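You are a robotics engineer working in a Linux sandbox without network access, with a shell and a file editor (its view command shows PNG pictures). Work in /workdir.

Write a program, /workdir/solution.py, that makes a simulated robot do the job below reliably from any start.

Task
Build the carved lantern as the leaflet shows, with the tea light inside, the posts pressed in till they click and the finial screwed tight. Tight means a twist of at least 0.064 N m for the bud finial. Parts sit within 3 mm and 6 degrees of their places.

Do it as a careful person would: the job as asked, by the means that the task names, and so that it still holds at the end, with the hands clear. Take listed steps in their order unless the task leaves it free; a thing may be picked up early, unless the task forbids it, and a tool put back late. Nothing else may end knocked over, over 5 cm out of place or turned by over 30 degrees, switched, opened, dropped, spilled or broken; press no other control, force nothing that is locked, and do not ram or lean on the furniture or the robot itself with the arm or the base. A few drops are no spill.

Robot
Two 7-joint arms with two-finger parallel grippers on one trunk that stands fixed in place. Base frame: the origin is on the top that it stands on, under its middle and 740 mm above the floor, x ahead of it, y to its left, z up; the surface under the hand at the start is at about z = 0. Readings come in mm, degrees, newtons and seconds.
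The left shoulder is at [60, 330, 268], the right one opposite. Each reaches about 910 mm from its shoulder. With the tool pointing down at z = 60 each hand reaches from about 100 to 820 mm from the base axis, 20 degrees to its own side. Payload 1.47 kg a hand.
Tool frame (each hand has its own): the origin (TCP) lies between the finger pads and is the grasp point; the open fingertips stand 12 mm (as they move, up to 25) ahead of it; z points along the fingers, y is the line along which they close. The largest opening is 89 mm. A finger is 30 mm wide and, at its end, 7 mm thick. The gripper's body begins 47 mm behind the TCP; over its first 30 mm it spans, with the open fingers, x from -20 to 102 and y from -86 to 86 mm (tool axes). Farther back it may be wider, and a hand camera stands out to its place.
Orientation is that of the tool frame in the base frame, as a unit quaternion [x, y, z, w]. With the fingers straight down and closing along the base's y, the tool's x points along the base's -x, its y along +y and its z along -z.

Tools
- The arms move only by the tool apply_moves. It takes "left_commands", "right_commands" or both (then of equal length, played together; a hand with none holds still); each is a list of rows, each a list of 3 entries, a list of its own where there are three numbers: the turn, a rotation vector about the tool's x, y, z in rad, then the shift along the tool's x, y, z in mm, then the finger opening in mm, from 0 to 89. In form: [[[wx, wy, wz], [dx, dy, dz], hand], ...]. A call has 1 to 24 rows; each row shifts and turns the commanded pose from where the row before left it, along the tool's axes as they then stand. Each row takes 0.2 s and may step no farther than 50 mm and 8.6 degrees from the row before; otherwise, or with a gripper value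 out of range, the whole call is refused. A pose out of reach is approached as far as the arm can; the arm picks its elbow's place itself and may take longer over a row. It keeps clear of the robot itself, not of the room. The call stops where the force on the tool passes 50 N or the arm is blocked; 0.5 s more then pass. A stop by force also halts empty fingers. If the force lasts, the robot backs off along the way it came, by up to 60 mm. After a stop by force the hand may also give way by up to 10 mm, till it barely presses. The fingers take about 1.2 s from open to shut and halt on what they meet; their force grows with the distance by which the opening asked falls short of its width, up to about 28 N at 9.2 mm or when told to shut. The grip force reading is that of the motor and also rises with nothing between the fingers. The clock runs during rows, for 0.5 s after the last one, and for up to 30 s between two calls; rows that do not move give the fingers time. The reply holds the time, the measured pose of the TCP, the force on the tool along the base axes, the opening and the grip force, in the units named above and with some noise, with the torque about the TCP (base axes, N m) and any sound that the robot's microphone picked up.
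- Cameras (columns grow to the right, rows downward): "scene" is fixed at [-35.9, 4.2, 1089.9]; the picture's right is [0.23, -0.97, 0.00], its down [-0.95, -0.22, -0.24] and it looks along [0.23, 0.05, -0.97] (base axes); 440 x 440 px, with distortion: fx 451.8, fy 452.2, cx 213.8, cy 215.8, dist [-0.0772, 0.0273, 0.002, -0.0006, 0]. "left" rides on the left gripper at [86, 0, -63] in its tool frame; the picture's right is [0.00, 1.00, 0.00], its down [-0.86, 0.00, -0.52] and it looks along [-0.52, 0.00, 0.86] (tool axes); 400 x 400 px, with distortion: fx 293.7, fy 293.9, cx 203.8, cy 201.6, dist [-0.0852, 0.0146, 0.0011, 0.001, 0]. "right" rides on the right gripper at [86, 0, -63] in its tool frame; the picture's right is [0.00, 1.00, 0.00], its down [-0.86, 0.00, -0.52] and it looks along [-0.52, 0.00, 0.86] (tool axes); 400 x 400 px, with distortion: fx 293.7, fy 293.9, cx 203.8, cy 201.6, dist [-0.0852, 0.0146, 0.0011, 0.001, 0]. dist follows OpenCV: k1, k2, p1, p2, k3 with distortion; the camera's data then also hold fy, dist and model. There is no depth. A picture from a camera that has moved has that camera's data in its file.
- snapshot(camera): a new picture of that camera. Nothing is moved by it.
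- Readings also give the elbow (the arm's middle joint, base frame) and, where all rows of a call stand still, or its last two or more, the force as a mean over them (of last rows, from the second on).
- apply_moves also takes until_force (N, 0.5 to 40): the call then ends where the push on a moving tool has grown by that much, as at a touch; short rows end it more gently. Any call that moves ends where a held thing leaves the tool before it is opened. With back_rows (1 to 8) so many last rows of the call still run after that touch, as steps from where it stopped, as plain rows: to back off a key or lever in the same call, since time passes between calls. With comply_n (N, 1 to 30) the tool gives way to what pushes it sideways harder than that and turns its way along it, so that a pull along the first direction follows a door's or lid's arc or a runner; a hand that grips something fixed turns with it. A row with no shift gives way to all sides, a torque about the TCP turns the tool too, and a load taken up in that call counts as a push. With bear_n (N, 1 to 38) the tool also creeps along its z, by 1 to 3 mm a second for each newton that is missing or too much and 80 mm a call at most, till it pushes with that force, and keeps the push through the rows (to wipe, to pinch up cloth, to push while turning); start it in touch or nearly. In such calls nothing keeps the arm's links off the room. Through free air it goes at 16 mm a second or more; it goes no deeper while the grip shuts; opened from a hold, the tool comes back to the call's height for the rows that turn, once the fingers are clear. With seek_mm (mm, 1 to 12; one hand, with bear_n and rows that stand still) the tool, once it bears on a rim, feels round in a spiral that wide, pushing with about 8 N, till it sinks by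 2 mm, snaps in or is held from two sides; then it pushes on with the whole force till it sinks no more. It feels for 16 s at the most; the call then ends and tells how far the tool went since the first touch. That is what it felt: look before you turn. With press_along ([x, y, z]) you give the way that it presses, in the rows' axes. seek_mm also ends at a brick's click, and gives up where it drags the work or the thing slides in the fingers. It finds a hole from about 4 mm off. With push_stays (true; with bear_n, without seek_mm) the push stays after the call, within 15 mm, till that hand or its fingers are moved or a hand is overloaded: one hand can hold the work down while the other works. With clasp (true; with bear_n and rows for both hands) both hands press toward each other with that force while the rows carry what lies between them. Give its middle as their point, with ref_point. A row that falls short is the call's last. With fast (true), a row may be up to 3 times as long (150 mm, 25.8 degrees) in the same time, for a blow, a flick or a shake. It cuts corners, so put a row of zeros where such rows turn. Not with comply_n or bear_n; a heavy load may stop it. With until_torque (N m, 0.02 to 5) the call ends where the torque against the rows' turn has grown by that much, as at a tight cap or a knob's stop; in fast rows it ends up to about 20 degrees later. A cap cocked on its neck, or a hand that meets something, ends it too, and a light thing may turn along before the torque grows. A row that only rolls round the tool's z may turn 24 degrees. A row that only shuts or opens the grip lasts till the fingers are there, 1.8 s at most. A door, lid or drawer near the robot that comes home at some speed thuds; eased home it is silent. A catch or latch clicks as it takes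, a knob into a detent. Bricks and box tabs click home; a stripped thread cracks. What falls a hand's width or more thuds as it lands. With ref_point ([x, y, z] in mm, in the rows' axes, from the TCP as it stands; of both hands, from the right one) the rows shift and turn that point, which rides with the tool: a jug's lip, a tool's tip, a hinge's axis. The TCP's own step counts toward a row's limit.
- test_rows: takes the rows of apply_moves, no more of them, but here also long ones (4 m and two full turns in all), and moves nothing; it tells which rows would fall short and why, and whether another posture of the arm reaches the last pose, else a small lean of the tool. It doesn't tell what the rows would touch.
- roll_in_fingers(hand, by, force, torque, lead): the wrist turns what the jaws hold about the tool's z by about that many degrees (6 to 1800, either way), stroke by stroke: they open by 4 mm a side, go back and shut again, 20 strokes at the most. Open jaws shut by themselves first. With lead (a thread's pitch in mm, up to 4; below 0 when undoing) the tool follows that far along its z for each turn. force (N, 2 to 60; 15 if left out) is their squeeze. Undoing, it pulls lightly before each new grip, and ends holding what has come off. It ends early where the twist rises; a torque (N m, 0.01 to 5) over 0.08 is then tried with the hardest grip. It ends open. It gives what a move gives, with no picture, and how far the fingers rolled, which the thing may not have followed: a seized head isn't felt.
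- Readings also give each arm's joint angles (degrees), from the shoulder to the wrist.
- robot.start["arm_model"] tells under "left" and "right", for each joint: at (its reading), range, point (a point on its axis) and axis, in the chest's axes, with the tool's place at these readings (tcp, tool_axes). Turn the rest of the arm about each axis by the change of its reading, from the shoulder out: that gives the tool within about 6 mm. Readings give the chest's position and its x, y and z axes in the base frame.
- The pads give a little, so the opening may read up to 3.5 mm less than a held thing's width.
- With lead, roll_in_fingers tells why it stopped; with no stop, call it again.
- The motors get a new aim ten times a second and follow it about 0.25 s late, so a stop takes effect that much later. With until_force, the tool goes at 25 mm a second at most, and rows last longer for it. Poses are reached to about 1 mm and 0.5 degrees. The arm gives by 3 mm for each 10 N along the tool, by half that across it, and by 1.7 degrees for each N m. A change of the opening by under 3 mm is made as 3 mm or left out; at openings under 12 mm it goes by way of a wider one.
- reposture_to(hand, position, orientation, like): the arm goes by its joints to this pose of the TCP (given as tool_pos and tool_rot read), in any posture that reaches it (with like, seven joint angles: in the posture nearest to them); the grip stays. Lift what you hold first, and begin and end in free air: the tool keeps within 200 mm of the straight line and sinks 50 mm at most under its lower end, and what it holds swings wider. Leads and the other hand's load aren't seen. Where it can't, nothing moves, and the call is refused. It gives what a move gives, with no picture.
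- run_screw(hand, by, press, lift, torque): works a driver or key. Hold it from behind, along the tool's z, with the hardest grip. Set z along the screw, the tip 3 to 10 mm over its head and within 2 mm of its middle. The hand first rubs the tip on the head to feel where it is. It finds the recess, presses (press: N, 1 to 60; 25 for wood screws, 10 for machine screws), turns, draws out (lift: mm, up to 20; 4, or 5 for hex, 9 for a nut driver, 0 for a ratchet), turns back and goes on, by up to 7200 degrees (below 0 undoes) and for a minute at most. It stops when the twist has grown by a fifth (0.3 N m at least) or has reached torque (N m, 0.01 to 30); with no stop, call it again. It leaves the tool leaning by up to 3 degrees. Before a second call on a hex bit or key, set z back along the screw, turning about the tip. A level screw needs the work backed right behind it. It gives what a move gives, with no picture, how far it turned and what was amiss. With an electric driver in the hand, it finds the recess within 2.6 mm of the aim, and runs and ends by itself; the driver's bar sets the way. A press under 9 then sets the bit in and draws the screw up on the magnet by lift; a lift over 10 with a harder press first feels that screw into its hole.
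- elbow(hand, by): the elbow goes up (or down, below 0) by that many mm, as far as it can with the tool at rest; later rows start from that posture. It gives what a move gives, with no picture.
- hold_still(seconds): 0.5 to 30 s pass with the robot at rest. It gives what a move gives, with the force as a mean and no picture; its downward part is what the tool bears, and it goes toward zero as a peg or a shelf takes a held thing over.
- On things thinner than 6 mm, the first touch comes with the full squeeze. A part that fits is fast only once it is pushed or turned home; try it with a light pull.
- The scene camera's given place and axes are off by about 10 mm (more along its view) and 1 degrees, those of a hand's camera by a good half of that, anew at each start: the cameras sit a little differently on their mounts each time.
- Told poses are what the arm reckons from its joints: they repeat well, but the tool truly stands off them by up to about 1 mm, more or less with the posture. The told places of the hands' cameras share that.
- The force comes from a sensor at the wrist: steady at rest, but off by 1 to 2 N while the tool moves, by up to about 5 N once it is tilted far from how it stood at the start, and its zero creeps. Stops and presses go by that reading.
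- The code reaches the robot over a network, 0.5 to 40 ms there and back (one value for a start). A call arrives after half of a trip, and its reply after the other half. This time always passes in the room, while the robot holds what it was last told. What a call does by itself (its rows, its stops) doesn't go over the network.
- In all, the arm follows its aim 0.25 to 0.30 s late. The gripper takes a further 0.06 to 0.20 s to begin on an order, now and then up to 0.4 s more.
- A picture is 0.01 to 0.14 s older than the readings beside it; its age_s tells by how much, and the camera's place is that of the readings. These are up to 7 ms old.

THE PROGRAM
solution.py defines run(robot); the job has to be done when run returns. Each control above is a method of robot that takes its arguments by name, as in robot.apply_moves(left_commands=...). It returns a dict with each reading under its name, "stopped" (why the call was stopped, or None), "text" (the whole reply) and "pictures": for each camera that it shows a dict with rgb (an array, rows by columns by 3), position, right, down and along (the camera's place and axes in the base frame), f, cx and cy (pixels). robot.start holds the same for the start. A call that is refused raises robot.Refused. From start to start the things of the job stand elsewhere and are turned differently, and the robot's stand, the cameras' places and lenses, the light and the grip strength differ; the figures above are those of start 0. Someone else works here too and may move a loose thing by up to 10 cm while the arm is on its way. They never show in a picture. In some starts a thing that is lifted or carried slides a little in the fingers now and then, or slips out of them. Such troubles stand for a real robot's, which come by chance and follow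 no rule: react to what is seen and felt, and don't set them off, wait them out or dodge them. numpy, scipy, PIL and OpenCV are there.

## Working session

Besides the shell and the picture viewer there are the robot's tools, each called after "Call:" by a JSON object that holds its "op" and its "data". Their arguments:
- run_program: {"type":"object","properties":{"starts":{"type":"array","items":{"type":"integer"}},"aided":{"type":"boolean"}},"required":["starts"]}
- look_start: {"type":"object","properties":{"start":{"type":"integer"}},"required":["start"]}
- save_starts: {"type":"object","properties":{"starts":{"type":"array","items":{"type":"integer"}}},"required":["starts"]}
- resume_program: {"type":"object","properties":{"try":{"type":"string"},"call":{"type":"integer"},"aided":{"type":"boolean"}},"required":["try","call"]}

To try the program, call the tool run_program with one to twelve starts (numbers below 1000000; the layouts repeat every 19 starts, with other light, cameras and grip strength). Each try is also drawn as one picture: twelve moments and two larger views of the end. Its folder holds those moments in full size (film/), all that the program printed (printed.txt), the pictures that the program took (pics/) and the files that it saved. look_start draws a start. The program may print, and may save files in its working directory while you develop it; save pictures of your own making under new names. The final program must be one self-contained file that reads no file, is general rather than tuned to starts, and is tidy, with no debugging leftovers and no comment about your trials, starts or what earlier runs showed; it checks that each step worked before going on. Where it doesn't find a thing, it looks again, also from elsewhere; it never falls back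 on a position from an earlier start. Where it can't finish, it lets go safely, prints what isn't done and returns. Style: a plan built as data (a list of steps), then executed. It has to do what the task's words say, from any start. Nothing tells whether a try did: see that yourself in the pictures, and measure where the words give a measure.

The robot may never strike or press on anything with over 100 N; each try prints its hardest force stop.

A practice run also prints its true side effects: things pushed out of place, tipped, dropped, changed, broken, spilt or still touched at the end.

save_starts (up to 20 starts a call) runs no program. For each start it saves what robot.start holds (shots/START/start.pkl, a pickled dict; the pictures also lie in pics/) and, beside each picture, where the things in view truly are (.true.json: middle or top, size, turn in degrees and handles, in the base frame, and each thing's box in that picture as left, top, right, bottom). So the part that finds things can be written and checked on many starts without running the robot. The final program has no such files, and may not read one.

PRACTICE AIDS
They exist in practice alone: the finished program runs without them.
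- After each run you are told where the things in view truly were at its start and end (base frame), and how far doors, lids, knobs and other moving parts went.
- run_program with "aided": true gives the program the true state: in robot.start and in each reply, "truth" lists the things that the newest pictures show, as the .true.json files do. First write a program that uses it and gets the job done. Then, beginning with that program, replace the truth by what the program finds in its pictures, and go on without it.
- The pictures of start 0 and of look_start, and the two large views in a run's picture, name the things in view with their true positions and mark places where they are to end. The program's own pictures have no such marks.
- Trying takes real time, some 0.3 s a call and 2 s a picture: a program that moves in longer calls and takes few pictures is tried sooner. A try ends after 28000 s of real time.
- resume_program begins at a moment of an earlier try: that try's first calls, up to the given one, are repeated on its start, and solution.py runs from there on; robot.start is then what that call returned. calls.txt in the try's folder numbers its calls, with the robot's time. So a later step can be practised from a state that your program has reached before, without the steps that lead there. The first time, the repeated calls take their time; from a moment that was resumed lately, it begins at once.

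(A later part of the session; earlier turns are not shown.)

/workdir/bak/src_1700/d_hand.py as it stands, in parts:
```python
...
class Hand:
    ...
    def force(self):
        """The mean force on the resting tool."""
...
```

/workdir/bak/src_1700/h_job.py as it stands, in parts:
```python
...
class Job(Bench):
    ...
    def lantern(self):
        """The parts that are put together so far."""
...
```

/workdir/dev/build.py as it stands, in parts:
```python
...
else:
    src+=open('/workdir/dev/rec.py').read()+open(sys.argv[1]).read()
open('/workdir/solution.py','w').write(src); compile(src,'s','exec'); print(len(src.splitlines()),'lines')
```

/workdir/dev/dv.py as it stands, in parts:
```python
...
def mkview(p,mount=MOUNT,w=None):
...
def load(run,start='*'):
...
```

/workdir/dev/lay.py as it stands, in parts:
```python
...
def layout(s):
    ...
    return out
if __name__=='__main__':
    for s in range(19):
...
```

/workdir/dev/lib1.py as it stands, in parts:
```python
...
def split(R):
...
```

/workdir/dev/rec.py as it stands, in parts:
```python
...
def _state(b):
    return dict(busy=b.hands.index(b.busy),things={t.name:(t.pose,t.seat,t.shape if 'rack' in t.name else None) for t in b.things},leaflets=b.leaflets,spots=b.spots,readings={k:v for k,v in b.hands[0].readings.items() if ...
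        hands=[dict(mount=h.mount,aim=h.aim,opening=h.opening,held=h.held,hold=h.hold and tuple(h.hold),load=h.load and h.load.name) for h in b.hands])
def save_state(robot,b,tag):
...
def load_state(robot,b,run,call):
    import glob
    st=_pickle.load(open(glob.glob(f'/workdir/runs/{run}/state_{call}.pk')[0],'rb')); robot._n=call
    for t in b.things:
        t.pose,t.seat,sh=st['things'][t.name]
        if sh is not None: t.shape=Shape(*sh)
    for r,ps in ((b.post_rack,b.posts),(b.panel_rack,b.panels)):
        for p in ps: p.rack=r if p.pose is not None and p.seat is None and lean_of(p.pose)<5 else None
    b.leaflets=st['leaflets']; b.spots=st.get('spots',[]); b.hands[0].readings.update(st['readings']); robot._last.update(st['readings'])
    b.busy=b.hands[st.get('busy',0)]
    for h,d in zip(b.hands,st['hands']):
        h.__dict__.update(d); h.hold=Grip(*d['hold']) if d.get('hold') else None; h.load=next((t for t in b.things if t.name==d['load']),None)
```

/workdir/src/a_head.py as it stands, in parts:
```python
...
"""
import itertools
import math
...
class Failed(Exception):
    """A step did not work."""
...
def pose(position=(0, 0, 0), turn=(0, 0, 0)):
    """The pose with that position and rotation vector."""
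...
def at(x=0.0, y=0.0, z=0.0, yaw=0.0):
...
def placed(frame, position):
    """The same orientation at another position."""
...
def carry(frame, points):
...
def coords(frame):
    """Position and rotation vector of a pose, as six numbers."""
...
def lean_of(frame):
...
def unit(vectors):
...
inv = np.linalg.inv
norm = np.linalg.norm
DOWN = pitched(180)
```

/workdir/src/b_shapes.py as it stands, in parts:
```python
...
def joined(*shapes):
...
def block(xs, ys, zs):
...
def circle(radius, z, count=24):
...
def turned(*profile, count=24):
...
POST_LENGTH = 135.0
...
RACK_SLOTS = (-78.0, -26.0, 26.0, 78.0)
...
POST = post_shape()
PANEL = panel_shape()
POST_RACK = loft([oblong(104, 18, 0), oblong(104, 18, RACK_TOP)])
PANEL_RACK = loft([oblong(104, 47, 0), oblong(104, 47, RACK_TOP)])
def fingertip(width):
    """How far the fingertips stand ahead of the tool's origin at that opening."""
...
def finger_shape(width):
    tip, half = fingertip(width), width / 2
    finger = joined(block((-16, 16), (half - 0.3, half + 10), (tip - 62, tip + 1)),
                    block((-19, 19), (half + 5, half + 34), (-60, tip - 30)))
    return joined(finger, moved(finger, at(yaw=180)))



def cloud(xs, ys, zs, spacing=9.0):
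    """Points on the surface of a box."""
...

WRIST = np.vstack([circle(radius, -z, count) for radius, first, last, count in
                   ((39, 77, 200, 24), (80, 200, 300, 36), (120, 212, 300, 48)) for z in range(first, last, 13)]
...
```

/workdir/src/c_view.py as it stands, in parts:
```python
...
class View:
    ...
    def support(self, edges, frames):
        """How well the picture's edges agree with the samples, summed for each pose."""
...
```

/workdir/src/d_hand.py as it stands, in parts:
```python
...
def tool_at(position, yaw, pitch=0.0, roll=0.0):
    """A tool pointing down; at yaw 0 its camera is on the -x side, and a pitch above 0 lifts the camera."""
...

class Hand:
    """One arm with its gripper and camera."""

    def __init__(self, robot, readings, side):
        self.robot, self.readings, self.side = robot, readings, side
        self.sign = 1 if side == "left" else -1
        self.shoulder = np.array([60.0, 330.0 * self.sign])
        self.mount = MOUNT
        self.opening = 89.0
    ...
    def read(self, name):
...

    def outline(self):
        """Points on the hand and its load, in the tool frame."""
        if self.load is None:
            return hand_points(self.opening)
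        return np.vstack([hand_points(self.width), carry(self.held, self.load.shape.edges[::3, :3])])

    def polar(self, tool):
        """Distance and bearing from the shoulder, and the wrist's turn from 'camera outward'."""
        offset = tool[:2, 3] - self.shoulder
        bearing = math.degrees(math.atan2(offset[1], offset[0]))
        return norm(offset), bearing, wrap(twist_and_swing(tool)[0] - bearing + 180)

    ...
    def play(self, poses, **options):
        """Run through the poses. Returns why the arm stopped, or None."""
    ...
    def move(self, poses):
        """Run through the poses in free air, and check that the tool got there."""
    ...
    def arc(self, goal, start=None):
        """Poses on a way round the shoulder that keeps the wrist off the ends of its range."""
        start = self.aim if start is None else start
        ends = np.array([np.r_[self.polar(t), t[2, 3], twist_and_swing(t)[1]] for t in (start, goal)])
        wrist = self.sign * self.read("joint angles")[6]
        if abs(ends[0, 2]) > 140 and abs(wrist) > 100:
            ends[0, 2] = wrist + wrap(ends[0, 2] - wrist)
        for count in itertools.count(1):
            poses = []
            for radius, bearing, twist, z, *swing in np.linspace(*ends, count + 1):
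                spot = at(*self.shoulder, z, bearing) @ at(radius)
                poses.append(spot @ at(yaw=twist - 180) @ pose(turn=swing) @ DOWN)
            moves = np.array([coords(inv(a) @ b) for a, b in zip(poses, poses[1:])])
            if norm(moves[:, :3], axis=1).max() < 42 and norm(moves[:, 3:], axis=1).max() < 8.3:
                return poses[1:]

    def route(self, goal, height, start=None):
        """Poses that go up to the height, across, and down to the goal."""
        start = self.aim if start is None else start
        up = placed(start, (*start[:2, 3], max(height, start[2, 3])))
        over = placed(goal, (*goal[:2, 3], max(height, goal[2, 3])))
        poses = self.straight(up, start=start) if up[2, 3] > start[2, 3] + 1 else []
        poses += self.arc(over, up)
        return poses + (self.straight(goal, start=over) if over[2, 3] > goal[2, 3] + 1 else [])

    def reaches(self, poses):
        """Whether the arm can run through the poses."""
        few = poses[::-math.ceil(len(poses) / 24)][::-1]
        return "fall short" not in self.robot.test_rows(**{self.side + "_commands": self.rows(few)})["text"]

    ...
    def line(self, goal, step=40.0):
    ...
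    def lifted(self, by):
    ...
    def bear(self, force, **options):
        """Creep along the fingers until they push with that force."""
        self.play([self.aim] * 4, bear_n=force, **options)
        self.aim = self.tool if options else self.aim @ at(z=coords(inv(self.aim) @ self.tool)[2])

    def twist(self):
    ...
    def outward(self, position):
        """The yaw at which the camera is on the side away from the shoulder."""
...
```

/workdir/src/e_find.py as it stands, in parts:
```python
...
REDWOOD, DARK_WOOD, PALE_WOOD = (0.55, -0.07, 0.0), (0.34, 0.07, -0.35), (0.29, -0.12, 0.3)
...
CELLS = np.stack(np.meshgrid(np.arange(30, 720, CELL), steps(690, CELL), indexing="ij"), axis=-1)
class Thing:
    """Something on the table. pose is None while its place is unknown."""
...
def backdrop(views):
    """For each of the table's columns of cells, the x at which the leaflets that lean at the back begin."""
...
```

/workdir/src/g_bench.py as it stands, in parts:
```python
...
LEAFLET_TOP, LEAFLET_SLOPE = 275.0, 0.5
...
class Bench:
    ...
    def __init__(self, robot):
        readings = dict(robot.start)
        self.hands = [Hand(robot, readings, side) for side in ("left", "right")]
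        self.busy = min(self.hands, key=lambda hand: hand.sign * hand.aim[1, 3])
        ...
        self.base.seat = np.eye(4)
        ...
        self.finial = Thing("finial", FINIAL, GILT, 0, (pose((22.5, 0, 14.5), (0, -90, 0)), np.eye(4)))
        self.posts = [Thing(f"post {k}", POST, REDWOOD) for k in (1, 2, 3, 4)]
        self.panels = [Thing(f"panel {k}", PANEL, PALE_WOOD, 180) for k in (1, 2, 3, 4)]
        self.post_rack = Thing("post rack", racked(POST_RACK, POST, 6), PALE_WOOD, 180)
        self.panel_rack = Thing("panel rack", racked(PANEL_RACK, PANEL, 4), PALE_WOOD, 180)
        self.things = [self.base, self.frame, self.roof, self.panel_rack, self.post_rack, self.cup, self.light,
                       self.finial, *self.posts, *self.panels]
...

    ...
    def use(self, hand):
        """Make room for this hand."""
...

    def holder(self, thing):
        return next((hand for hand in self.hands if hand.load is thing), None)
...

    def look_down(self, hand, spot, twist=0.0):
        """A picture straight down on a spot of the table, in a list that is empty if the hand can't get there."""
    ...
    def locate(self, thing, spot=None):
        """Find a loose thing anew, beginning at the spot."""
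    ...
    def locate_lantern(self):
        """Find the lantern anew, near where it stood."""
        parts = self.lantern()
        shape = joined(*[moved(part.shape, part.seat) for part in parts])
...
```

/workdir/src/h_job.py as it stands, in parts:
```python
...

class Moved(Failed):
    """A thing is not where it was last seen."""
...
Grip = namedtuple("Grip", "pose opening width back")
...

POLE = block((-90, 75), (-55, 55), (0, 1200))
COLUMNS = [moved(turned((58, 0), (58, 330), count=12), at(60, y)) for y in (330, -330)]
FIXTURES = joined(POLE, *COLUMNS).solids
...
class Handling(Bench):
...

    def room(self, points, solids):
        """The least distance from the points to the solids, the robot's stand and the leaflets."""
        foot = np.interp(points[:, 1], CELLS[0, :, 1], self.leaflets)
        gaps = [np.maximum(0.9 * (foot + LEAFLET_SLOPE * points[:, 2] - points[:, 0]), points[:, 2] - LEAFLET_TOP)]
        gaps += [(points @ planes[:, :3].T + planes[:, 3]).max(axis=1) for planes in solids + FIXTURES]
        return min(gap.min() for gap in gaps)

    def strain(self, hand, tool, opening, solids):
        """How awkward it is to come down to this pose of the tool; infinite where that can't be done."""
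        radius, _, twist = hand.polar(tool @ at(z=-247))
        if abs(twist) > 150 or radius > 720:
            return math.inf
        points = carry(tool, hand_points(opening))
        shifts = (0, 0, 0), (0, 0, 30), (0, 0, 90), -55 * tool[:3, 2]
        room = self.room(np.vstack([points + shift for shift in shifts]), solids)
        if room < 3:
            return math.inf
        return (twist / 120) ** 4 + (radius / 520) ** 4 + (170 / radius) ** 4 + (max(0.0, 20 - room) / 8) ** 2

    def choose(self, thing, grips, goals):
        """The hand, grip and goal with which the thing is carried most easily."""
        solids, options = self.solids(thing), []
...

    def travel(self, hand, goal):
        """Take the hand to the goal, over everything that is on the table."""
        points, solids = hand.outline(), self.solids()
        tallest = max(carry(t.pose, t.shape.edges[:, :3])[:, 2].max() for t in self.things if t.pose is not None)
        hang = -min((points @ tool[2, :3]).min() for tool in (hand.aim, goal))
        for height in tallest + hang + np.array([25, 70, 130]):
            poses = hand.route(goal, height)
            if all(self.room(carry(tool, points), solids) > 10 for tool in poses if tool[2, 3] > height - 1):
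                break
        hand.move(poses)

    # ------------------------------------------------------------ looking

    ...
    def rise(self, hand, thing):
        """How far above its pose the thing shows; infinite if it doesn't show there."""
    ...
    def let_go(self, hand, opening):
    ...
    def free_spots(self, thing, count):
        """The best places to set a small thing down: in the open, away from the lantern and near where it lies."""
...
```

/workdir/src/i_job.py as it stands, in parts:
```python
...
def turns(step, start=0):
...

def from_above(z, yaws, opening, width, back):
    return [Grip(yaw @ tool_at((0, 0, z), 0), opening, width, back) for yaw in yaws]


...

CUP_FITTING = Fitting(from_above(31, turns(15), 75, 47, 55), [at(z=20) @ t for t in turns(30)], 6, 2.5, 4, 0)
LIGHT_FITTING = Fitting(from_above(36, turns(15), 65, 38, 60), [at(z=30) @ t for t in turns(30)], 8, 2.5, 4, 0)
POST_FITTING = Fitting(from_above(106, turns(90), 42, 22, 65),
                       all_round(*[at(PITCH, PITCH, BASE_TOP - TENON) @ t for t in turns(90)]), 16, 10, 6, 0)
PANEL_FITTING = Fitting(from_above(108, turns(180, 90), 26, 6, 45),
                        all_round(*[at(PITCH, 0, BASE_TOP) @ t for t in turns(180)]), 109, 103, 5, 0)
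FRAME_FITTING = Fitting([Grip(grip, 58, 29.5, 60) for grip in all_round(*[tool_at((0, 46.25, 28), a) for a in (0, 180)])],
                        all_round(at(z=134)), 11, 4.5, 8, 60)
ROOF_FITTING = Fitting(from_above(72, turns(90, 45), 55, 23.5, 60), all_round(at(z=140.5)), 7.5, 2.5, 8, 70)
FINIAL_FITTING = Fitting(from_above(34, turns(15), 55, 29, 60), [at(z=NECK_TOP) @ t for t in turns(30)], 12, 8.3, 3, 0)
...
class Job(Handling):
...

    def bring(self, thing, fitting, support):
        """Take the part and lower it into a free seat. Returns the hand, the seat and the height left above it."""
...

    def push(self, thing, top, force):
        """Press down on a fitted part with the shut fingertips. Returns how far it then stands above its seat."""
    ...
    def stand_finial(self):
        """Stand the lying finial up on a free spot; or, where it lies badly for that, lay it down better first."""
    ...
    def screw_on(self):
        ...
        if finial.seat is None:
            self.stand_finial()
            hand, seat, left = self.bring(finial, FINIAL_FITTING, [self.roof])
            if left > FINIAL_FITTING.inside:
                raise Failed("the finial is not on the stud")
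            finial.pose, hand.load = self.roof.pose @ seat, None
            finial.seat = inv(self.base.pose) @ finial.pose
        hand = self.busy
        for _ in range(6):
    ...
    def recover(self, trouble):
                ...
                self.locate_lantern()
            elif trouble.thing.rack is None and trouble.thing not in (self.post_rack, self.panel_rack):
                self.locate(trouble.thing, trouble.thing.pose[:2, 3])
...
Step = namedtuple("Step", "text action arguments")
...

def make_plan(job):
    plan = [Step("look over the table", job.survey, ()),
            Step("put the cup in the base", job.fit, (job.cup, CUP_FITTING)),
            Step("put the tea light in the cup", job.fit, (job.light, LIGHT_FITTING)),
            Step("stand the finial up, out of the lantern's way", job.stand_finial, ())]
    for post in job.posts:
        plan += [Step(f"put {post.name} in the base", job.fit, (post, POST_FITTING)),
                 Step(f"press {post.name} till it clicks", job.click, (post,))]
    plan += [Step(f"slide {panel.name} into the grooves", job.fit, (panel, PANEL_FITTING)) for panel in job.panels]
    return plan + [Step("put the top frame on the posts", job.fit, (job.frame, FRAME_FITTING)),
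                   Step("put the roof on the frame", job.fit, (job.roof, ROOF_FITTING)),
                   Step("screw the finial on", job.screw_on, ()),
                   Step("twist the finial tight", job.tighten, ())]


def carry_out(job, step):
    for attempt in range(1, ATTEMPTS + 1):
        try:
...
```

```bash
cd /workdir && python3 - <<'EOF'
p='src/b_shapes.py'; s=open(p).read()
a=s.index("WRIST = np.vstack(")
s=s[:a]+'''# The wrist's centre lies this far behind the tool's origin and this far off its axis, toward the shoulder.
WRIST_BACK, WRIST_ASIDE = 247.0, 76.0
WRIST = np.vstack([cloud((-45, 45), (-80, 80), (-45, 50), 18), cloud((-116, -45), (-44, 44), (-45, 50), 18)])
PALM = np.vstack([circle(39, -z, 20) for z in range(77, 200, 15)]
                 + [cloud((66, 102), (-16, 16), (-82, -47)), cloud((-20, 20), (-38, 38), (-77, -47))])


@functools.cache
def hand_points(width):
    """Points on the outside of the hand, in the tool frame."""
    tip, half = fingertip(width), width / 2
    finger = np.vstack([cloud((-15, 15), (half, half + 9), (tip - 40, tip)),
                        cloud((-19, 19), (half + 5, half + 42), (-77, tip - 38))])
    return np.vstack([finger, finger * (1, -1, 1), PALM])
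'''
s=s.replace("at(yaw=180)))\n\n\n\n","at(yaw=180)))\n\n\n")
open(p,'w').write(s)
p='src/a_head.py'; s=open(p).read(); s=s.replace("import itertools","import functools\nimport itertools"); open(p,'w').write(s)

p='src/d_hand.py'; s=open(p).read()
a=s.index("    def outline(self):"); b=s.index("    def polar(self, tool):")
s=s[:a]+'''    def wrist(self, tool):
        """The pose of the wrist's centre, with x toward the shoulder."""
        x, y, _ = carry(inv(tool), (*self.shoulder, SHOULDER_HEIGHT))
        return tool @ at(yaw=math.degrees(math.atan2(y, x))) @ at(WRIST_ASIDE, 0, -WRIST_BACK)

    def stretch(self, tool):
        return norm(self.wrist(tool)[:3, 3] - (*self.shoulder, SHOULDER_HEIGHT))

    def drawn_in(self, tool):
        """The pose, brought nearer to the shoulder as far as is needed to reach it."""
        inward = pose((*(4 * unit(self.shoulder - tool[:2, 3])), 0))
        for _ in range(60):
            tool = inward @ tool if self.stretch(tool) > STRETCH else tool
        return tool

    def body(self, tool, opening):
        """Points on the hand and the wrist."""
        return np.vstack([carry(tool, hand_points(round(opening))), carry(self.wrist(tool), WRIST)])

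    def outline(self, tool):
        """Points on the hand, the wrist and the load."""
        if self.load is None:
            return self.body(tool, self.opening)
        return np.vstack([self.body(tool, self.width), carry(tool @ self.held, self.load.shape.edges[::3, :3])])

'''+s[b:]
s=s.replace('''        for _ in range(60):
            tool = inward @ tool if self.stretch(tool) > STRETCH else tool
        return tool
''','''        for _ in range(60):
            if self.stretch(tool) <= STRETCH:
                break
            tool = inward @ tool
        return tool
''')
s=s.replace('''class Hand:''','''SHOULDER_HEIGHT = 268.0
STRETCH = 635.0         # how far the wrist's centre may be from the shoulder


class Hand:''')
s=s.replace("poses.append(spot @ at(yaw=twist - 180) @ pose(turn=swing) @ DOWN)","poses.append(self.drawn_in(spot @ at(yaw=twist - 180) @ pose(turn=swing) @ DOWN))")
s=s.replace('''        up = placed(start, (*start[:2, 3], max(height, start[2, 3])))
        over = placed(goal, (*goal[:2, 3], max(height, goal[2, 3])))
''','''        up, over = (self.drawn_in(placed(end, (*end[:2, 3], max(height, end[2, 3])))) for end in (start, goal))
''')
s=s.replace("if over[2, 3] > goal[2, 3] + 1 else []","if norm(over - goal) > 0.5 else []")
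s=s.replace('''        few = poses[::-math.ceil(len(poses) / 24)][::-1]
''','''        if self.stretch(poses[-1]) > STRETCH:
            return False
        few = poses[::-math.ceil(len(poses) / 24)][::-1]
''')
s=s.replace('''        """Creep along the fingers until they push with that force."""
        self.play([self.aim] * 4, bear_n=force, **options)
        self.aim = self.tool if options else self.aim @ at(z=coords(inv(self.aim) @ self.tool)[2])
''','''        """Creep downward until the tool pushes with that force."""
        self.play([self.aim] * 4, bear_n=force, press_along=(-self.aim[2, :3]).tolist(), **options)
        self.aim = self.tool if options else self.lifted(self.tool[2, 3] - self.aim[2, 3])
''')
open(p,'w').write(s)

p='src/h_job.py'; s=open(p).read()
s=s.replace('''POLE = block((-90, 75), (-55, 55), (0, 1200))
''','''POLE = joined(turned((55, 0), (55, 40), count=12), block((-50, 55), (-35, 35), (0, 85)),
              turned((26, 0), (26, 1200), count=12))
''')
a=s.index("    def strain("); b=s.index("    def choose(")
s=s[:a]+'''    def strain(self, hand, tool, opening, solids):
        """How awkward it is to come down to this pose of the tool; infinite where that can't be done."""
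        radius, _, twist = hand.polar(tool @ at(z=-WRIST_BACK))
        if abs(twist) > 150 or hand.stretch(at(z=60) @ tool) > STRETCH:
            return math.inf
        points = hand.body(tool, opening)
        shifts = (0, 0, 0), (0, 0, 30), (0, 0, 90), -55 * tool[:3, 2]
        room = self.room(np.vstack([points + shift for shift in shifts]), solids)
        if room < 3:
            return math.inf
        return ((twist / 120) ** 4 + (radius / 520) ** 4 + (170 / radius) ** 4 + lean_of(tool @ DOWN) / 8
                + (max(0.0, 20 - room) / 8) ** 2)

'''+s[b:]
a=s.index("    def travel("); b=s.index("    # ------------------------------------------------------------ looking")
s=s[:a]+'''    def travel(self, hand, goal):
        """Take the hand to the goal, over everything that is on the table."""
        solids = self.solids()
        tallest = max(carry(t.pose, t.shape.edges[:, :3])[:, 2].max() for t in self.things if t.pose is not None)
        hang = max(tool[2, 3] - hand.outline(tool)[:, 2].min() for tool in (hand.aim, goal))
        for height in tallest + hang + np.array([25, 70, 130]):
            poses = hand.route(goal, height)
            if all(self.room(hand.outline(tool), solids) > 10 for tool in poses if tool[2, 3] > height - 1):
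                break
        hand.move(poses)

'''+s[b:]
a=s.index("    def room("); b=s.index("    def strain(")
s=s[:a]+'''    def room(self, points, solids):
        """The least distance, up to 120, from the points to the solids, the robot's stand and the leaflets."""
        foot = np.interp(points[:, 1], CELLS[0, :, 1], self.leaflets)
        least = min(120, np.maximum(0.9 * (foot + LEAFLET_SLOPE * points[:, 2] - points[:, 0]),
                                    points[:, 2] - LEAFLET_TOP).min())
        low, high = points.min(axis=0), points.max(axis=0)
        for planes in solids + FIXTURES:
            if (np.minimum(planes[:, :3] * low, planes[:, :3] * high).sum(axis=1) + planes[:, 3]).max() < least:
                least = min(least, (planes[:, :3] @ points.T + planes[:, 3:]).max(axis=0).min())
        return least

'''+s[b:]
open(p,'w').write(s)

p='src/i_job.py'; s=open(p).read()
s=s.replace('''def from_above(z, yaws, opening, width, back):
    return [Grip(yaw @ tool_at((0, 0, z), 0), opening, width, back) for yaw in yaws]
''','''def from_above(z, yaws, opening, width, back, pitches=(0,)):
    """Grips on the part's axis, with the tool's origin at that height while it is upright."""
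    tip = fingertip(width)
    return [Grip(yaw @ tool_at((0, 0, z - tip + abs(pitch) / 6), 0, pitch) @ at(z=-tip), opening, width, back)
            for yaw in yaws for pitch in pitches]
''')
s=s.replace("from_above(31, turns(15), 75, 47, 55)","from_above(31, turns(15), 75, 47, 55, (0, -15, 15))").replace("from_above(36, turns(15), 65, 38, 60)","from_above(36, turns(15), 65, 38, 60, (0, -15, 15))")
open(p,'w').write(s)
EOF
cat > dev/sim.py <<'EOF'
from dv import *
from lay import layout
import pickle
class Fake:
    Refused=Exception
    def __init__(s,st): s.start=pickle.load(open(f'/workdir/shots/{st}/start.pkl','rb'))
    def test_rows(s,**k): return {'text':''}
class Sim(Job):
    def park(s,h): h.aim=tool_at((250,560*h.sign,330),h.outward((250,560*h.sign,330)))
    def note(s,h,T,op,what,but):
        so=s.solids(but); s.log.append(f"{what}{h.side[0]}[{s.room(h.body(T,op),so):.0f},{h.polar(T@at(z=-247))[0]:.0f},{h.polar(T)[2]:.0f}]"+('*' if lean_of(T@DOWN)>5 else ''))
    def take(s,h,t,g):
        h.aim=t.pose@g.pose; s.note(h,h.aim,g.opening,t.name.split()[-1][:3] if t.name[-1].isalpha() else t.name[:2],t)
        if not t.rack: s.spots.append(t.pose[:2,3])
        h.load,h.hold,h.held=t,g,inv(g.pose); t.pose=t.rack=None
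    def set_down(s,h,goal): h.aim=goal@h.hold.pose; s.note(h,h.aim,h.hold.opening,'>',h.load); h.load.pose=goal; h.load=None
    def offer(s,h,sup,seat,f): h.aim=sup[0].pose@seat@h.hold.pose; s.note(h,h.aim,h.hold.width+16,'>',h.load); return 0
    def fit(s,t,f):
        h,seat,_=s.bring(t,f,s.lantern()); t.seat,t.pose,h.load=seat,s.base.pose@seat,None
    def click(s,p): pass
    def tighten(s): pass
    def screw_on(s): s.stand_finial(); s.bring(s.finial,FINIAL_FITTING,[s.roof])
    def survey(s): pass
def make(st):
    j=Sim(Fake(st)); j.log=[]; o=layout(st); P=lambda t,z=0,d=0: at(*t['centre'][:2],z,t['yaw']+d)
    j.base.pose=P(o['base'][0]); j.cup.pose=P(o['cup'][0]); j.light.pose=P(o['light'][0]) if 'light' in o else at(88,31)
    j.frame.pose=P(o['frame'][0]); j.roof.pose=P(o['roof'][0]); j.finial.pose=P(o['finial'][0])@j.finial.rests[0]
    for r,sh,ps,z,n in ((j.post_rack,POST_RACK,j.posts,6,'post'),(j.panel_rack,PANEL_RACK,j.panels,4,'panel')):
        r.pose=at(*np.mean([t['centre'][:2] for t in o[n]],0)); r.shape=sh
        for p,sl in zip(ps,RACK_SLOTS): p.pose,p.rack=r.pose@at(sl,0,z),r
    c=o['leaflet'][0]['centre'] if 'leaflet' in o else (633,-230)
    j.leaflets=np.where(np.abs(CELLS[0,:,1]-c[1])<231,c[0]-96,j.leaflets)
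    ymat=j.post_rack.pose[1,3]+270
    for q in CELLS[::10,::10].reshape(-1,2):
        if abs(q[0]-340)<190 and abs(q[1])<560 and q[1]<ymat-50 and j.room(np.array([[*q,3.]]),j.solids())>55: j.spots.append(q)
    return j
if __name__=='__main__':
    import io,contextlib
    for st in map(int,sys.argv[1:]) if sys.argv[1:] else range(19):
        j=make(st); t0=time.time(); bad=[]
        with contextlib.redirect_stdout(io.StringIO()):
            for step in make_plan(j):
                try: step.action(*step.arguments)
                except Failed as e: j.log.append('FAIL:'+str(e)[-8:])
        print(st,f'{time.time()-t0:.0f}s',' '.join(j.log).replace(' >','>'))
EOF
cd dev && python3 sim.py
```

```text
0 3s cupl[25,318,-15]>l[5,235,-15] ligl[19,398,-27]>l[6,235,-15] FAIL:e finial por[18,602,-78]>r[25,411,29] por[18,615,-74]>r[20,462,39] pol[18,236,17]>l[20,211,60] por[64,652,25]>r[20,494,23] par[15,314,23]>r[16,435,-56] pal[15,408,-25]>l[16,251,-25] pal[15,433,-31]>l[16,228,-4] par[57,401,44]>r[16,514,-62] frar[100,278,25]>r[20,435,-56] rool[32,210,-17]>l[40,235,30] finl[4,304,-11]>l[32,210,-10] finl[54,342,-9]*>l[23,251,16]* finl[92,466,0]>l[11,235,0]
1 2s cupl[19,420,-10]>l[5,359,-0] ligr[24,256,15]>r[6,399,-1] FAIL:e finial pol[18,241,45]>l[39,317,8] pol[18,280,37]>l[19,317,-9] pol[18,323,32]>l[31,408,6] pol[41,369,27]>l[20,408,-7] par[14,256,42]>r[16,378,-25] par[15,293,50]>r[16,361,55] par[15,334,55]>r[16,425,-36] par[59,378,60]>r[16,440,62] frar[24,203,-82]>r[20,361,55] rool[63,243,-42]>l[40,359,45] FAIL:e finial
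2 2s cupl[13,439,-20]>l[5,347,-14] ligl[13,300,85]>l[6,347,1] finl[24,332,108]*>l[22,265,-27]* pol[18,241,45]>l[27,285,-25] pol[18,280,37]>l[39,371,-19] pol[18,323,32]>l[27,335,51] pol[44,369,27]>l[20,410,-31] par[15,256,42]>r[16,404,-48] par[15,293,50]>r[16,413,33] par[15,334,55]>r[16,469,42] par[50,378,60]>r[16,477,-56] frar[23,238,-42]>r[20,413,33] roor[41,633,44]>r[40,440,-7] finl[42,451,79]>l[11,347,-14]
3 2s cupl[30,419,17]>l[5,299,9] ligl[16,471,-128]>l[6,299,9] finl[18,449,80]*>l[19,347,12]* pol[18,232,18]>l[39,282,37] pol[18,282,14]>l[34,327,14] pol[18,332,12]>l[20,360,28] pol[57,383,11]>l[18,239,19] pal[15,431,-31]>l[16,283,16] pal[15,460,-36]>l[16,320,32] pal[15,492,-41]>l[16,257,-61] pal[65,528,-46]>l[16,341,-69] frar[62,399,3]>r[20,458,-83] rool[66,250,-2]>l[40,299,-21] finr[37,216,-4]>r[11,504,6]
4 2s cupl[26,297,3]>l[5,414,-6] ligl[16,518,-110]>l[6,414,9] FAIL:e finial pol[18,241,45]>l[39,356,-17] pol[18,280,37]>l[20,392,-30] pol[18,323,32]>l[21,445,-13] pol[27,369,27]>l[20,474,-24] par[15,256,42]>r[16,377,49] par[14,293,50]>r[16,387,-31] par[15,334,55]>r[16,442,-42] par[14,378,60]>r[16,450,57] frar[98,279,-27]>r[20,387,-31] roor[30,641,-41]>r[40,413,8] FAIL:e finial
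5 2s cupl[18,519,-6]>l[5,395,15] ligl[23,523,-14]>l[6,395,-0] finr[16,401,-58]>r[35,361,65] finr[47,327,-114]*>r[37,251,-16]* pol[18,312,45]>l[39,341,-10] pol[18,351,39]>l[20,367,-24] pol[18,392,34]>l[39,432,-8] pol[53,436,30]>l[20,453,-19] par[15,262,58]>r[16,319,33] par[15,307,63]>r[16,311,-46] par[15,354,67]>r[16,376,45] par[65,402,70]>r[16,382,-55] frar[32,210,80]>r[20,311,-46] rool[66,312,33]>l[40,395,30] finr[95,466,-0]>r[11,346,-6]
6 2s cupl[19,457,-3]>l[5,376,-9] ligl[15,558,-133]>l[6,376,-9] finl[14,243,33]>l[45,655,14] finr[49,261,-67]*>r[72,284,59]* pol[18,241,45]>l[39,355,30] pol[18,280,37]>l[20,318,16] pol[18,323,32]>l[39,407,12] pol[62,369,27]>l[20,437,24] par[15,256,42]>r[16,408,3] par[14,293,50]>r[16,414,-10] par[15,334,55]>r[16,362,86] par[57,378,60]>r[16,454,87] frar[80,376,7]>r[20,408,3] rool[16,195,3]>l[40,376,-24] finr[77,335,-3]>r[11,408,-4]
7 2s cupl[25,442,-4]>l[5,362,13] ligl[17,504,-98]>l[6,362,-2] finr[17,693,85]>r[60,335,-3] finr[75,468,-3]*>r[48,283,27]* pol[18,241,45]>l[39,299,-29] pol[18,280,37]>l[20,353,-42] pol[18,323,32]>l[39,383,-22] pol[61,369,27]>l[20,426,-34] par[15,256,42]>r[16,375,21] par[14,293,50]>r[16,353,-60] par[15,334,55]>r[16,416,33] par[65,378,60]>r[16,435,-66] frar[49,228,25]>r[20,353,-60] rool[39,218,8]>l[40,362,13] finr[120,470,-3]>r[11,394,-3]
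8 2s cupl[24,435,92]>l[5,481,6] ligr[43,307,0]>r[6,279,8] finl[7,279,-150]*>l[52,336,-39]* pol[18,389,55]>l[39,416,35] por[18,436,-51]>r[20,333,15] por[18,470,-46]>r[18,245,20] por[66,508,-42]>r[18,230,-2] par[15,225,80]>r[16,289,17] par[15,276,82]>r[16,276,-2] par[15,327,83]>r[16,325,-83] par[65,379,84]>r[16,234,-81] frar[42,222,-80]>r[20,276,-2] rool[67,245,11]>l[40,481,-9] finl[43,485,7]>l[11,481,-9]
9 2s cupr[22,260,38]>r[5,457,-28] ligl[13,446,69]>l[6,355,5] finr[12,232,-157]*>r[22,251,-16]* pol[18,241,45]>l[21,290,-39] pol[6,280,37]>l[39,366,-30] pol[18,323,32]>l[19,356,-51] pol[20,369,-63]>l[20,420,-41] par[15,256,42]>r[16,419,-55] par[15,293,50]>r[16,435,27] par[15,334,55]>r[16,483,36] par[45,378,60]>r[16,497,-61] frar[73,284,-33]>r[20,419,-55] rool[83,285,-2]>l[40,355,5] finr[108,466,-0]>r[11,457,-13]
10 2s cupl[19,492,90]>l[5,380,-6] ligr[46,327,5]>r[6,361,3] finr[9,394,127]*>r[47,283,27]* pol[18,312,45]>l[39,316,37] pol[18,351,39]>l[39,379,-41] pol[18,392,34]>l[39,393,29] pol[66,436,30]>l[20,445,40] par[15,262,58]>r[16,361,-5] par[15,307,63]>r[16,366,10] par[15,354,67]>r[16,315,-87] par[65,402,70]>r[16,406,-88] frar[8,185,-89]>r[20,361,-5] roor[34,655,28]>r[40,361,-42] finr[103,470,-3]>r[11,361,3]
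11 2s cupl[32,496,-10]>l[5,381,5] ligl[3,543,-132]*>l[7,312,-10]* finr[22,662,-24]>r[61,277,79] finr[87,284,-99]*>r[22,290,35]* pol[18,312,45]>l[39,321,-21] pol[18,351,39]>l[20,364,-34] pol[18,392,34]>l[39,408,-16] pol[66,436,30]>l[20,443,-28] par[15,262,58]>r[16,342,24] par[15,307,63]>r[16,324,-56] par[15,354,67]>r[16,389,36] par[65,402,70]>r[16,404,-63] frar[115,323,-24]>r[20,324,-56] rool[38,217,-7]>l[40,381,20] finr[54,451,4]>r[11,363,0]
12 2s cupl[15,331,85]>l[5,358,-9] ligl[19,492,-93]>l[6,358,-9] finl[6,337,-120]*>l[87,492,-88]* pol[18,241,45]>l[39,308,-1] pol[18,280,37]>l[20,324,-18] pol[18,323,32]>l[39,400,-1] pol[63,369,27]>l[20,412,-14] par[14,256,42]>r[16,367,46] par[15,293,50]>r[16,374,-34] par[15,334,55]>r[16,432,-44] par[49,378,60]>r[16,438,55] frar[23,342,34]>r[20,367,46] FAIL:the roof FAIL:e finial
13 3s cupl[22,510,-119]>l[5,342,-11] ligl[24,258,-12]>l[6,342,-11] finr[10,529,58]>r[42,256,-9] finr[36,388,-9]*>r[28,301,44]* pol[18,251,29]>l[39,278,-40] pol[18,298,24]>l[20,344,38] pol[18,346,20]>l[39,353,-30] pol[58,396,18]>l[20,407,-42] pal[15,475,-28]>l[16,314,-35] pal[15,501,-33]>l[16,309,44] par[15,404,54]>r[16,432,-55] par[65,447,58]>r[16,496,36] frar[61,301,-51]>r[20,432,-55] rool[23,200,37]>l[40,342,4] finr[103,430,12]>r[11,471,2]
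14 3s cupl[5,463,-43]>l[5,415,-2] ligr[28,491,1]>r[6,390,-7] finr[19,655,-101]>r[37,216,26] finr[110,340,25]*>r[94,295,74]* pol[18,312,45]>l[38,353,-65] pol[18,351,39]>l[20,401,37] pol[18,392,34]>l[39,438,20] pol[58,436,30]>l[20,477,31] par[15,262,58]>r[16,386,1] par[15,307,63]>r[16,399,15] par[15,354,67]>r[16,345,-81] par[65,402,70]>r[16,436,-83] frar[104,378,48]>r[20,386,1] rool[22,200,14]>l[40,415,-17] finr[87,277,-4]>r[11,390,-7]
15 3s cupl[27,273,-32]>l[5,385,2] ligr[26,409,35]>r[6,512,-1] finl[33,222,-71]>l[29,273,44] finl[29,380,43]*>l[43,390,-62]* pol[18,251,29]>l[38,322,-60] FAIL:e post 2 pol[18,346,20]>l[20,376,42] pol[59,396,18]>l[39,404,23] pal[15,475,-28]>l[16,363,26] pal[15,501,-33]>l[16,347,-54] par[15,404,54]>r[16,472,-59] par[44,447,58]>r[16,535,33] frar[69,250,-13]>r[20,472,-59] rool[22,201,-1]>l[40,385,-13] finl[17,450,-75]>l[11,385,-13]
16 2s cupr[31,391,2]>r[5,230,1] ligr[27,292,-11]>r[6,230,1] finl[28,591,41]*>l[8,569,57]* por[18,326,-47]>r[31,295,-44] por[18,363,-41]>r[20,240,-28] por[18,404,-36]>r[20,238,30] pol[66,564,-42]>l[20,605,-31] par[15,229,-75]>r[16,264,-51] par[15,280,-78]>r[16,265,53] par[15,330,-80]>r[16,201,-34] par[65,382,-81]>r[16,199,37] frar[43,221,-77]>r[20,264,-51] roor[77,493,-19]>r[40,230,1] finr[20,391,-31]>r[11,230,1]
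17 2s cupr[17,363,-67]>r[5,376,-6] ligl[8,264,106]>l[6,346,6] finl[87,511,81]*>l[38,323,-58]* pol[18,241,45]>l[27,288,16] pol[18,280,37]>l[20,325,32] pol[18,323,32]>l[39,377,12] pol[66,369,27]>l[20,407,25] par[14,256,42]>r[16,362,-14] par[15,293,50]>r[16,333,66] par[15,334,55]>r[16,394,-27] par[65,378,60]>r[16,419,71] frar[94,272,24]>r[20,361,-14] roor[29,696,-16]>r[40,376,24] finl[52,391,4]>l[11,346,-9]
18 2s cupr[24,397,-3]>r[5,278,-8] ligr[16,410,-41]>r[6,278,-8] finl[25,290,44]*>l[17,440,51]* pol[18,349,51]>l[39,377,-41] pol[18,384,45]>l[39,442,40] pol[18,423,40]>l[23,506,-42] pol[59,464,36]>l[14,450,-33] par[15,239,68]>r[16,287,16] par[15,287,72]>r[16,276,-3] par[15,337,75]>r[16,324,-84] par[65,388,77]>r[16,233,-82] frar[29,245,-39]>r[20,276,-3] rool[66,328,-10]>l[40,441,4] finr[29,433,-4]>r[11,278,7]
```

```bash
cd /workdir && python3 - <<'EOF'
p='src/h_job.py'; s=open(p).read()
a=s.index("    def strain("); b=s.index("    def travel(")
s=s[:a]+'''    def strain(self, hand, tool, opening, solids):
        """How awkward it is to come down to this pose of the tool; infinite where that can't be done."""
        twist, stretch = hand.polar(tool @ at(z=-WRIST_BACK))[2], hand.stretch(tool)
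        if abs(twist) > 150 or stretch < FOLDED or hand.stretch(at(z=60) @ tool) > STRETCH:
            return math.inf
        points = hand.body(tool, opening)
        shifts = (0, 0, 0), (0, 0, 30), (0, 0, 90), -55 * tool[:3, 2]
        room = self.room(np.vstack([points + shift for shift in shifts]), solids)
        if room < 4:
            return math.inf
        return ((twist / 120) ** 4 + (stretch / 450) ** 4 + (FOLDED / stretch) ** 4 + lean_of(tool @ DOWN) / 8
                + (max(0.0, 20 - room) / 8) ** 2)

    def crowding(self, thing, goal):
        """How much the thing, put there, would be in the way of picking up the others."""
        return sum((110 / max(30.0, norm(other.pose[:2, 3] - goal[:2, 3]))) ** 4 for other in self.things
                   if other is not thing and other.pose is not None and other.seat is None and other not in self.racks)

    def options(self, hand, thing, grips, goals):
        """The ways in which this hand can carry the thing, each with its cost."""
        solids = self.solids(thing)
        picks = [(0.0, hand.hold)] if hand.load else [
            (self.strain(hand, thing.pose @ grip.pose, grip.opening, solids), grip) for grip in grips]
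        for pick, grip in sorted(picks, key=lambda pick: pick[0])[:8]:
            for goal in goals if pick < math.inf else ():
                cost = pick + self.strain(hand, goal @ grip.pose, grip.width + 16, solids)
                if cost < math.inf:
                    yield cost + self.crowding(thing, goal) + 0.5 * (hand is not self.busy), hand, thing, grip, goal

    def choose(self, things, grips, goals):
        """The hand, thing, grip and goal that make the easiest carry. A thing that is in a hand stays there."""
        pairs = [(hand, hand.load) for hand in self.hands if hand.load] or itertools.product(self.hands, things)
        options = [option for hand, thing in pairs for option in self.options(hand, thing, grips, goals)]
        for cost, hand, thing, grip, goal in sorted(options, key=lambda option: option[0])[:24]:
            self.use(hand)
            start, end = hand.aim if hand.load else thing.pose @ grip.pose, goal @ grip.pose
            if hand.reaches(hand.route(start, 200) + hand.route(end, end[2, 3] + 60, start)):
                print("choose", thing.name, hand.side, round(cost, 2), np.round(hand.polar(start)), np.round(hand.polar(end)))  # dev
                return hand, thing, grip, goal
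        raise NoWay(f"there is no way to carry the {things[0].name}")

'''+s[b:]
s=s.replace('''class Moved(Failed):''','''class NoWay(Failed):
    """Neither hand has the room or the reach for something."""


class Moved(Failed):''')
open(p,'w').write(s)
p='src/d_hand.py'; s=open(p).read()
s=s.replace("STRETCH = 635.0         # how far the wrist's centre may be from the shoulder","FOLDED, STRETCH = 140.0, 635.0      # how near to the shoulder and how far from it the wrist's centre may be")
open(p,'w').write(s)
p='src/g_bench.py'; s=open(p).read()
s=s.replace('''Thing(f"post {k}", POST, REDWOOD) for k in (1, 2, 3, 4)''','''Thing("post", POST, REDWOOD) for _ in RACK_SLOTS''').replace('''Thing(f"panel {k}", PANEL, PALE_WOOD, 180) for k in (1, 2, 3, 4)''','''Thing("panel", PANEL, PALE_WOOD, 180) for _ in RACK_SLOTS''')
s=s.replace('''        self.things = [self.base,''','''        self.racks = self.post_rack, self.panel_rack
        self.lantern = [self.base]      # the parts that are put together, in their order
        self.things = [self.base,''')
a=s.index("    def holder("); b=s.index("    def look_down(")
s=s[:a]+s[b:]
s=s.replace("parts = self.lantern()","parts = self.lantern")
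open(p,'w').write(s)

p='src/i_job.py'; s=open(p).read()
a=s.index("    def bring("); b=s.index("    def push(")
s=s[:a]+'''    def bring(self, parts, fitting, support):
        """Take one of the parts and lower it into a free seat. Returns the hand, the seat and the height left."""
        parts = [part for part in parts if part.seat is None]
        for part in parts:
            self.stand_up(part)
        goals = [support[0].pose @ seat for seat in fitting.seats]
        goals = [goal for goal in goals if all(norm(goal[:3, 3] - other.pose[:3, 3]) > 3 for other in self.lantern)]
        hand, part, grip, goal = self.choose(parts, fitting.grips, goals)
        seat = inv(support[0].pose) @ goal
        if hand.load is None:
            self.take(hand, part, grip)
        return hand, seat, self.offer(hand, support, seat, fitting)

    def join(self, part, seat):
        part.seat, part.pose = seat, self.base.pose @ seat
        self.lantern.append(part)

    def fit(self, parts, fitting):
        """Put one of the parts in its place on the lantern."""
        hand, seat, _ = self.bring(parts, fitting, self.lantern)
        part = hand.load
        self.let_go(hand, hand.hold.width + 16)
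        self.join(part, seat)
        hand.line(hand.lifted(hand.hold.back), 15)
        print("RISE", part.name, self.rise(hand, part))  # dev

'''+s[b:]
a=s.index("    def click("); b=s.index("    def screw_on(")
s=s[:a]+'''    def click(self):
        """Press the newest post home."""
        for force in (26, 32, 38):
            self.push(self.lantern[-1], POST_LENGTH, force)
            if "snap" in self.busy.heard or "click" in self.busy.heard:
                return
        raise Failed("the post did not click")

    def stand_up(self, thing):
        """Stand a lying part up on a free spot; where it lies badly for that, lay it down better first."""
        if any(hand.load for hand in self.hands):
            return
        if thing.pose is None:
            self.locate(thing)
        while lean_of(thing.pose) > 45:
            bulb = carry(thing.pose, (0, 0, 22))
            tip = math.degrees(math.atan2(thing.pose[1, 2], thing.pose[0, 2]))

            def across(yaw, pitch, roll=0):
                tool = tool_at(bulb, yaw, pitch, roll)
                ends = carry(tool, [(x, y, 0) for x in (-15, 15) for y in (-28, 28)])
                overlap = min(11.0, (ends[:, 2].min() - 1.5) / -tool[2, 2])
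                return Grip(inv(thing.pose) @ tool @ at(z=overlap - fingertip(29)), 42, 29, 55)

            slanted = across(tip + 180, -30)
            places = [at(*spot) @ turn for spot in self.free_spots(thing, 6) for turn in turns(30)]
            try:
                hand, _, grip, goal = self.choose([thing], [slanted], places)
            except NoWay:
                solids = self.solids(thing)
                goals = [place @ inv(at(*bulb[:2], 0, tip)) @ thing.pose for place in places]
                goals.sort(key=lambda goal: min(self.strain(hand, goal @ slanted.pose, slanted.opening, solids)
                                                for hand in self.hands))
                grips = [across(tip + flip, *slant) for flip in (0, 180)
                         for slant in ((0, 0), (-15, 0), (15, 0), (30, 0), (0, 15), (0, -15))]
                hand, _, grip, goal = self.choose([thing], grips, goals[:12])
            self.take(hand, thing, grip)
            self.set_down(hand, goal)

    def ready_finial(self):
        """Stand the finial up before the growing lantern hems it in, if there is room for that by now."""
        try:
            self.stand_up(self.finial)
        except NoWay:
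            pass

'''+s[b:]
s=s.replace('''            self.stand_finial()
            hand, seat, left = self.bring(finial, FINIAL_FITTING, [self.roof])
''','''            hand, seat, left = self.bring([finial], FINIAL_FITTING, [self.roof])
''')
s=s.replace('''            finial.pose, hand.load = self.roof.pose @ seat, None
            finial.seat = inv(self.base.pose) @ finial.pose
''','''            self.join(finial, inv(self.base.pose) @ self.roof.pose @ seat)
            hand.load = None
''')
s=s.replace("trouble.thing not in (self.post_rack, self.panel_rack)","trouble.thing not in self.racks")
s=s.replace("from_above(72, turns(90, 45), 55, 23.5, 60)","from_above(72, turns(90, 45), 55, 23.5, 60, (0, -15, 15))")
a=s.index("def make_plan("); b=s.index("def carry_out(")
s=s[:a]+'''def make_plan(job):
    ordinals = "first", "second", "third", "fourth"
    plan = [Step("look over the table", job.survey, ()),
            Step("put the cup in the base", job.fit, ([job.cup], CUP_FITTING)),
            Step("put the tea light in the cup", job.fit, ([job.light], LIGHT_FITTING))]
    for nth in ordinals:
        plan += [Step("get the finial ready", job.ready_finial, ()),
                 Step(f"put the {nth} post in the base", job.fit, (job.posts, POST_FITTING)),
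                 Step(f"press the {nth} post till it clicks", job.click, ())]
    plan += [Step(f"slide the {nth} panel into its grooves", job.fit, (job.panels, PANEL_FITTING)) for nth in ordinals]
    return plan + [Step("put the top frame on the posts", job.fit, ([job.frame], FRAME_FITTING)),
                   Step("put the roof on the frame", job.fit, ([job.roof], ROOF_FITTING)),
                   Step("screw the finial on", job.screw_on, ()),
                   Step("twist the finial tight", job.tighten, ())]


'''+s[b:]
open(p,'w').write(s)

p='dev/sim.py'; s=open(p).read()
s=s.replace("h,seat,_=s.bring(t,f,s.lantern()); t.seat,t.pose,h.load=seat,s.base.pose@seat,None","h,seat,_=s.bring(t,f,s.lantern); s.join(h.load,seat); h.load=None")
s=s.replace("def click(s,p)","def click(s)").replace("s.stand_finial(); s.bring(s.finial,","s.bring([s.finial],")
s=s.replace("t.name.split()[-1][:3] if t.name[-1].isalpha() else t.name[:2]","t.name.split()[-1][:3]").replace("<231,","<222,")
s=s.replace("""f"{what}{h.side[0]}[{s.room(h.body(T,op),so):.0f},{h.polar(T@at(z=-247))[0]:.0f},{h.polar(T)[2]:.0f}]\"""","""f"{what}{h.side[0].upper()}{s.room(h.body(T,op),so):.0f}"+(f'({h.stretch(T):.0f})' if not 170<h.stretch(T)<560 else '')""")
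open(p,'w').write(s)
p='dev/rec.py'; s=open(p).read()
s=s.replace("things={t.name:(t.pose,t.seat,t.shape if 'rack' in t.name else None) for t in b.things}","things={k:(t.pose,t.seat,t.shape if 'rack' in t.name else None) for k,t in enumerate(b.things)},lantern=[b.things.index(t) for t in b.lantern],racked=[t.rack is not None for t in b.things]")
s=s.replace("load=h.load and h.load.name","load=h.load and b.things.index(h.load)")
s=s.replace('''    for t in b.things:
        t.pose,t.seat,sh=st['things'][t.name]
''','''    b.lantern[:]=[b.things[k] for k in st['lantern']]
    for k,t in enumerate(b.things):
        t.pose,t.seat,sh=st['things'][k]
''')
s=s.replace("p.rack=r if p.pose is not None and p.seat is None and lean_of(p.pose)<5 else None","p.rack=r if st['racked'][b.things.index(p)] else None")
s=s.replace("h.load=next((t for t in b.things if t.name==d['load']),None)","h.load=d['load'] and b.things[d['load']]")
open(p,'w').write(s)
EOF
cd dev && python3 sim.py; cat > t6.py <<'EOF'
from dv import *
from lay import layout
for s in (2,3,4):
    P=load(19,s); M={p['cam']:p['mount'] for p in P}; V=[mkview(p,M[p['cam']]) for p in P[:8]]
    L=backdrop(V); c=layout(s)['leaflet'][0]['centre']; y=CELLS[0,:,1]; m=(np.abs(y-c[1])<280)&(L<600)
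    print(s,y[m].min()-(c[1]-210),y[m].max()-(c[1]+210),L[m].min()-c[0]+96.5,L[m].max()-c[0]+96.5)
EOF
python3 t6.py
```

```text
0 4s cupL25>L5(162) ligL19>L6(166) posL22>L39 finL6>L53 finL53*>L26* posL22>L20 posR18>R23 posR56>R20 panL15>L16 panL15>L16 panL15>L16 panL65>L13(162) fraR100>R20 rooL32(144)>L40 finL88>L11
1 4s cupL19>L5 ligR24>R6 posL18>L39 posL18>L39 posL30>L18 posL41>L20 panR15>R16 panR14>R16 panR15>R16 panR59>R16 fraL23>L20 rooL63>L40 FAIL:e finial
2 4s cupL13>L5 ligL13>L6 finL25*>L22* posL18>L39 posL30>L18 posL18>L20 posL59>L20 panL15>L16 panL15>L16 panR15>R16 panR50>R16 fraR53>R20 rooR41>R40 finL47>L11
3 4s cupL30>L5 ligL16>L6 finL18*>L19* posL18>L39 posL18>L20 posL18>L39 posL57>L20 panL15>L16 panL15>L16 panL15>L16 panL65>L16 fraR62>R20 rooL66>L40 finL60>L11
4 4s cupL26>L5 ligL16>L6 finL6*>L56* finL56*>L17* posL18>L39 posL18>L20 posL27>L39 posL53>L20 panL15>L16 panR14>R16 panR15>R16 panR14>R16 fraR23>R20 rooR30(567)>R40 finL51>L11
5 4s cupL18>L5 ligL23>L6 finR21>R64 finR51*>R27* posL18>L39 posL18>L20 posL18>L39 posL53>L20 panR15>R16 panR15>R16 panR15>R16 panR65>R16 fraL23(598)>L20 rooL66>L40 finR103>R11
6 4s cupR23>R5 ligR13>R6 finL18(167)>L45(579) finR19*>R71* posL18>L39 posL18>L39 posL43>L18 posL62>L20 panL15>L16 panR15>R16 panR46>R16 panR14>R16 fraR80>R20 rooL76*>L39* finR77>R11
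7 4s cupL25>L5 ligL17>L6 finR21(617)>R55 finR60*>R38* posL18>L39 posL18>L39 posL18>L20 posL61>L20 panL15>L16 panR15>R16 panR46>R16 panR14>R16 fraR77>R20 rooL39(151)>L40 finR113>R11
8 3s cupL24>L5 ligR43>R6 finR7*>R40* posR18>R39 posR18>R39 posR18>R20 posR66>R18 panR15>R16 panR46>R16 panR15>R16 panR65>R16 fraR42(146)>R20 rooR96>R40 finR95>R11
9 3s cupR22>R5 ligL13>L6 finR12*>R27* posL18>L39 posL18>L20 posL43>L20 posL61>L20 panL15>L16 panR15>R16 panR15>R16 panR45>R16 fraR52>R20 rooL83>L40 finR108>R11
10 4s cupL59>L5 ligR46>R6 finR9*>R47* posL18>L39 posL18>L20 posL18>L39 posL66>L20 panR15>R16 panR22>R16 panR15>R16 panR65>R16 fraL9(584)>L20 rooR34(581)>R40 finR103>R11
11 4s cupL32>L5 FAIL:ea light finL21>L51 finL55*>L50* posL18>L54 posL18>L54 posL18>L20 posL51>L20 panR15>R16 panR25>R16 panR15>R16 panR65>R16 fraR120>R20 rooL38(149)>L40 finL57>L11
12 3s cupL15>L5 ligL19>L6 finL21*>L56* posL18>L39 posL18>L39 posL30>L18 posL63>L20 panR15>R16 panR15>R16 panR49>R16 panR14>R16 fraR23>R20 rooL44(168)*>L39* finL13>L11
13 3s cupL22>L5 ligL24>L6 finR15>R69 finR50*>R30* posL18>L39 posL18>L39 posL18>L39 posL58>L20 panL15>L16 panL15>L16 panR15>R16 panR65>R16 fraR78>R20 rooL72*>L39* finR120>R11
14 4s cupL5>L5 ligL29>L6 finR21(579)>R45 finR56*>R33* posL18>L39 posL18>L20 posL18>L39 posL58>L20 panR15>R16 panR15>R16 panR15>R16 panR65>R16 fraR104>R20 rooR68>R40 finR95>R11
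15 4s cupL27>L5 ligR26>R6 finL31(146)>L31 finL29*>L43* posL18>L39 posL18>L20 posL18>L32 posL63>L20 panL15>L16 panL15>L16 panL15>L16 panL65>L16 fraR71>R20 rooL83*>L39* finL17>L11
16 4s cupR31>R5(157) ligR27>R6(160) finL27*>L8* posR18>R39 posR18>R37 posR18>R20 posL66>L20 panR15>R16 panR46>R16(167) panR15>R16(168) panR65>R16 fraR43(145)>R20 rooR77>R40 finR20>R11
17 3s cupR17>R5 ligL8>L6 finL88*>L66* posL18>L35 posL30>L20 posL18>L39 posL66>L20 panR15>R16 panR14>R16 panR15>R16 panR65>R16 fraR94>R20 rooR29(622)>R40 finL95>L11
18 3s cupR24>R5 ligR17>R6 finR23*>R41* posR18>R39 posR18>R18 posR18>R20 posR66>R18 panR15>R16 panR25>R16 panR15>R16 panR65>R16 fraR77>R20 rooL66>L40 finR104>R11
2 -23.0 22.0 -0.5 -0.5
3 -24.0 21.0 0.5 3.5
4 -22.0 23.0 0.5 42.5
```

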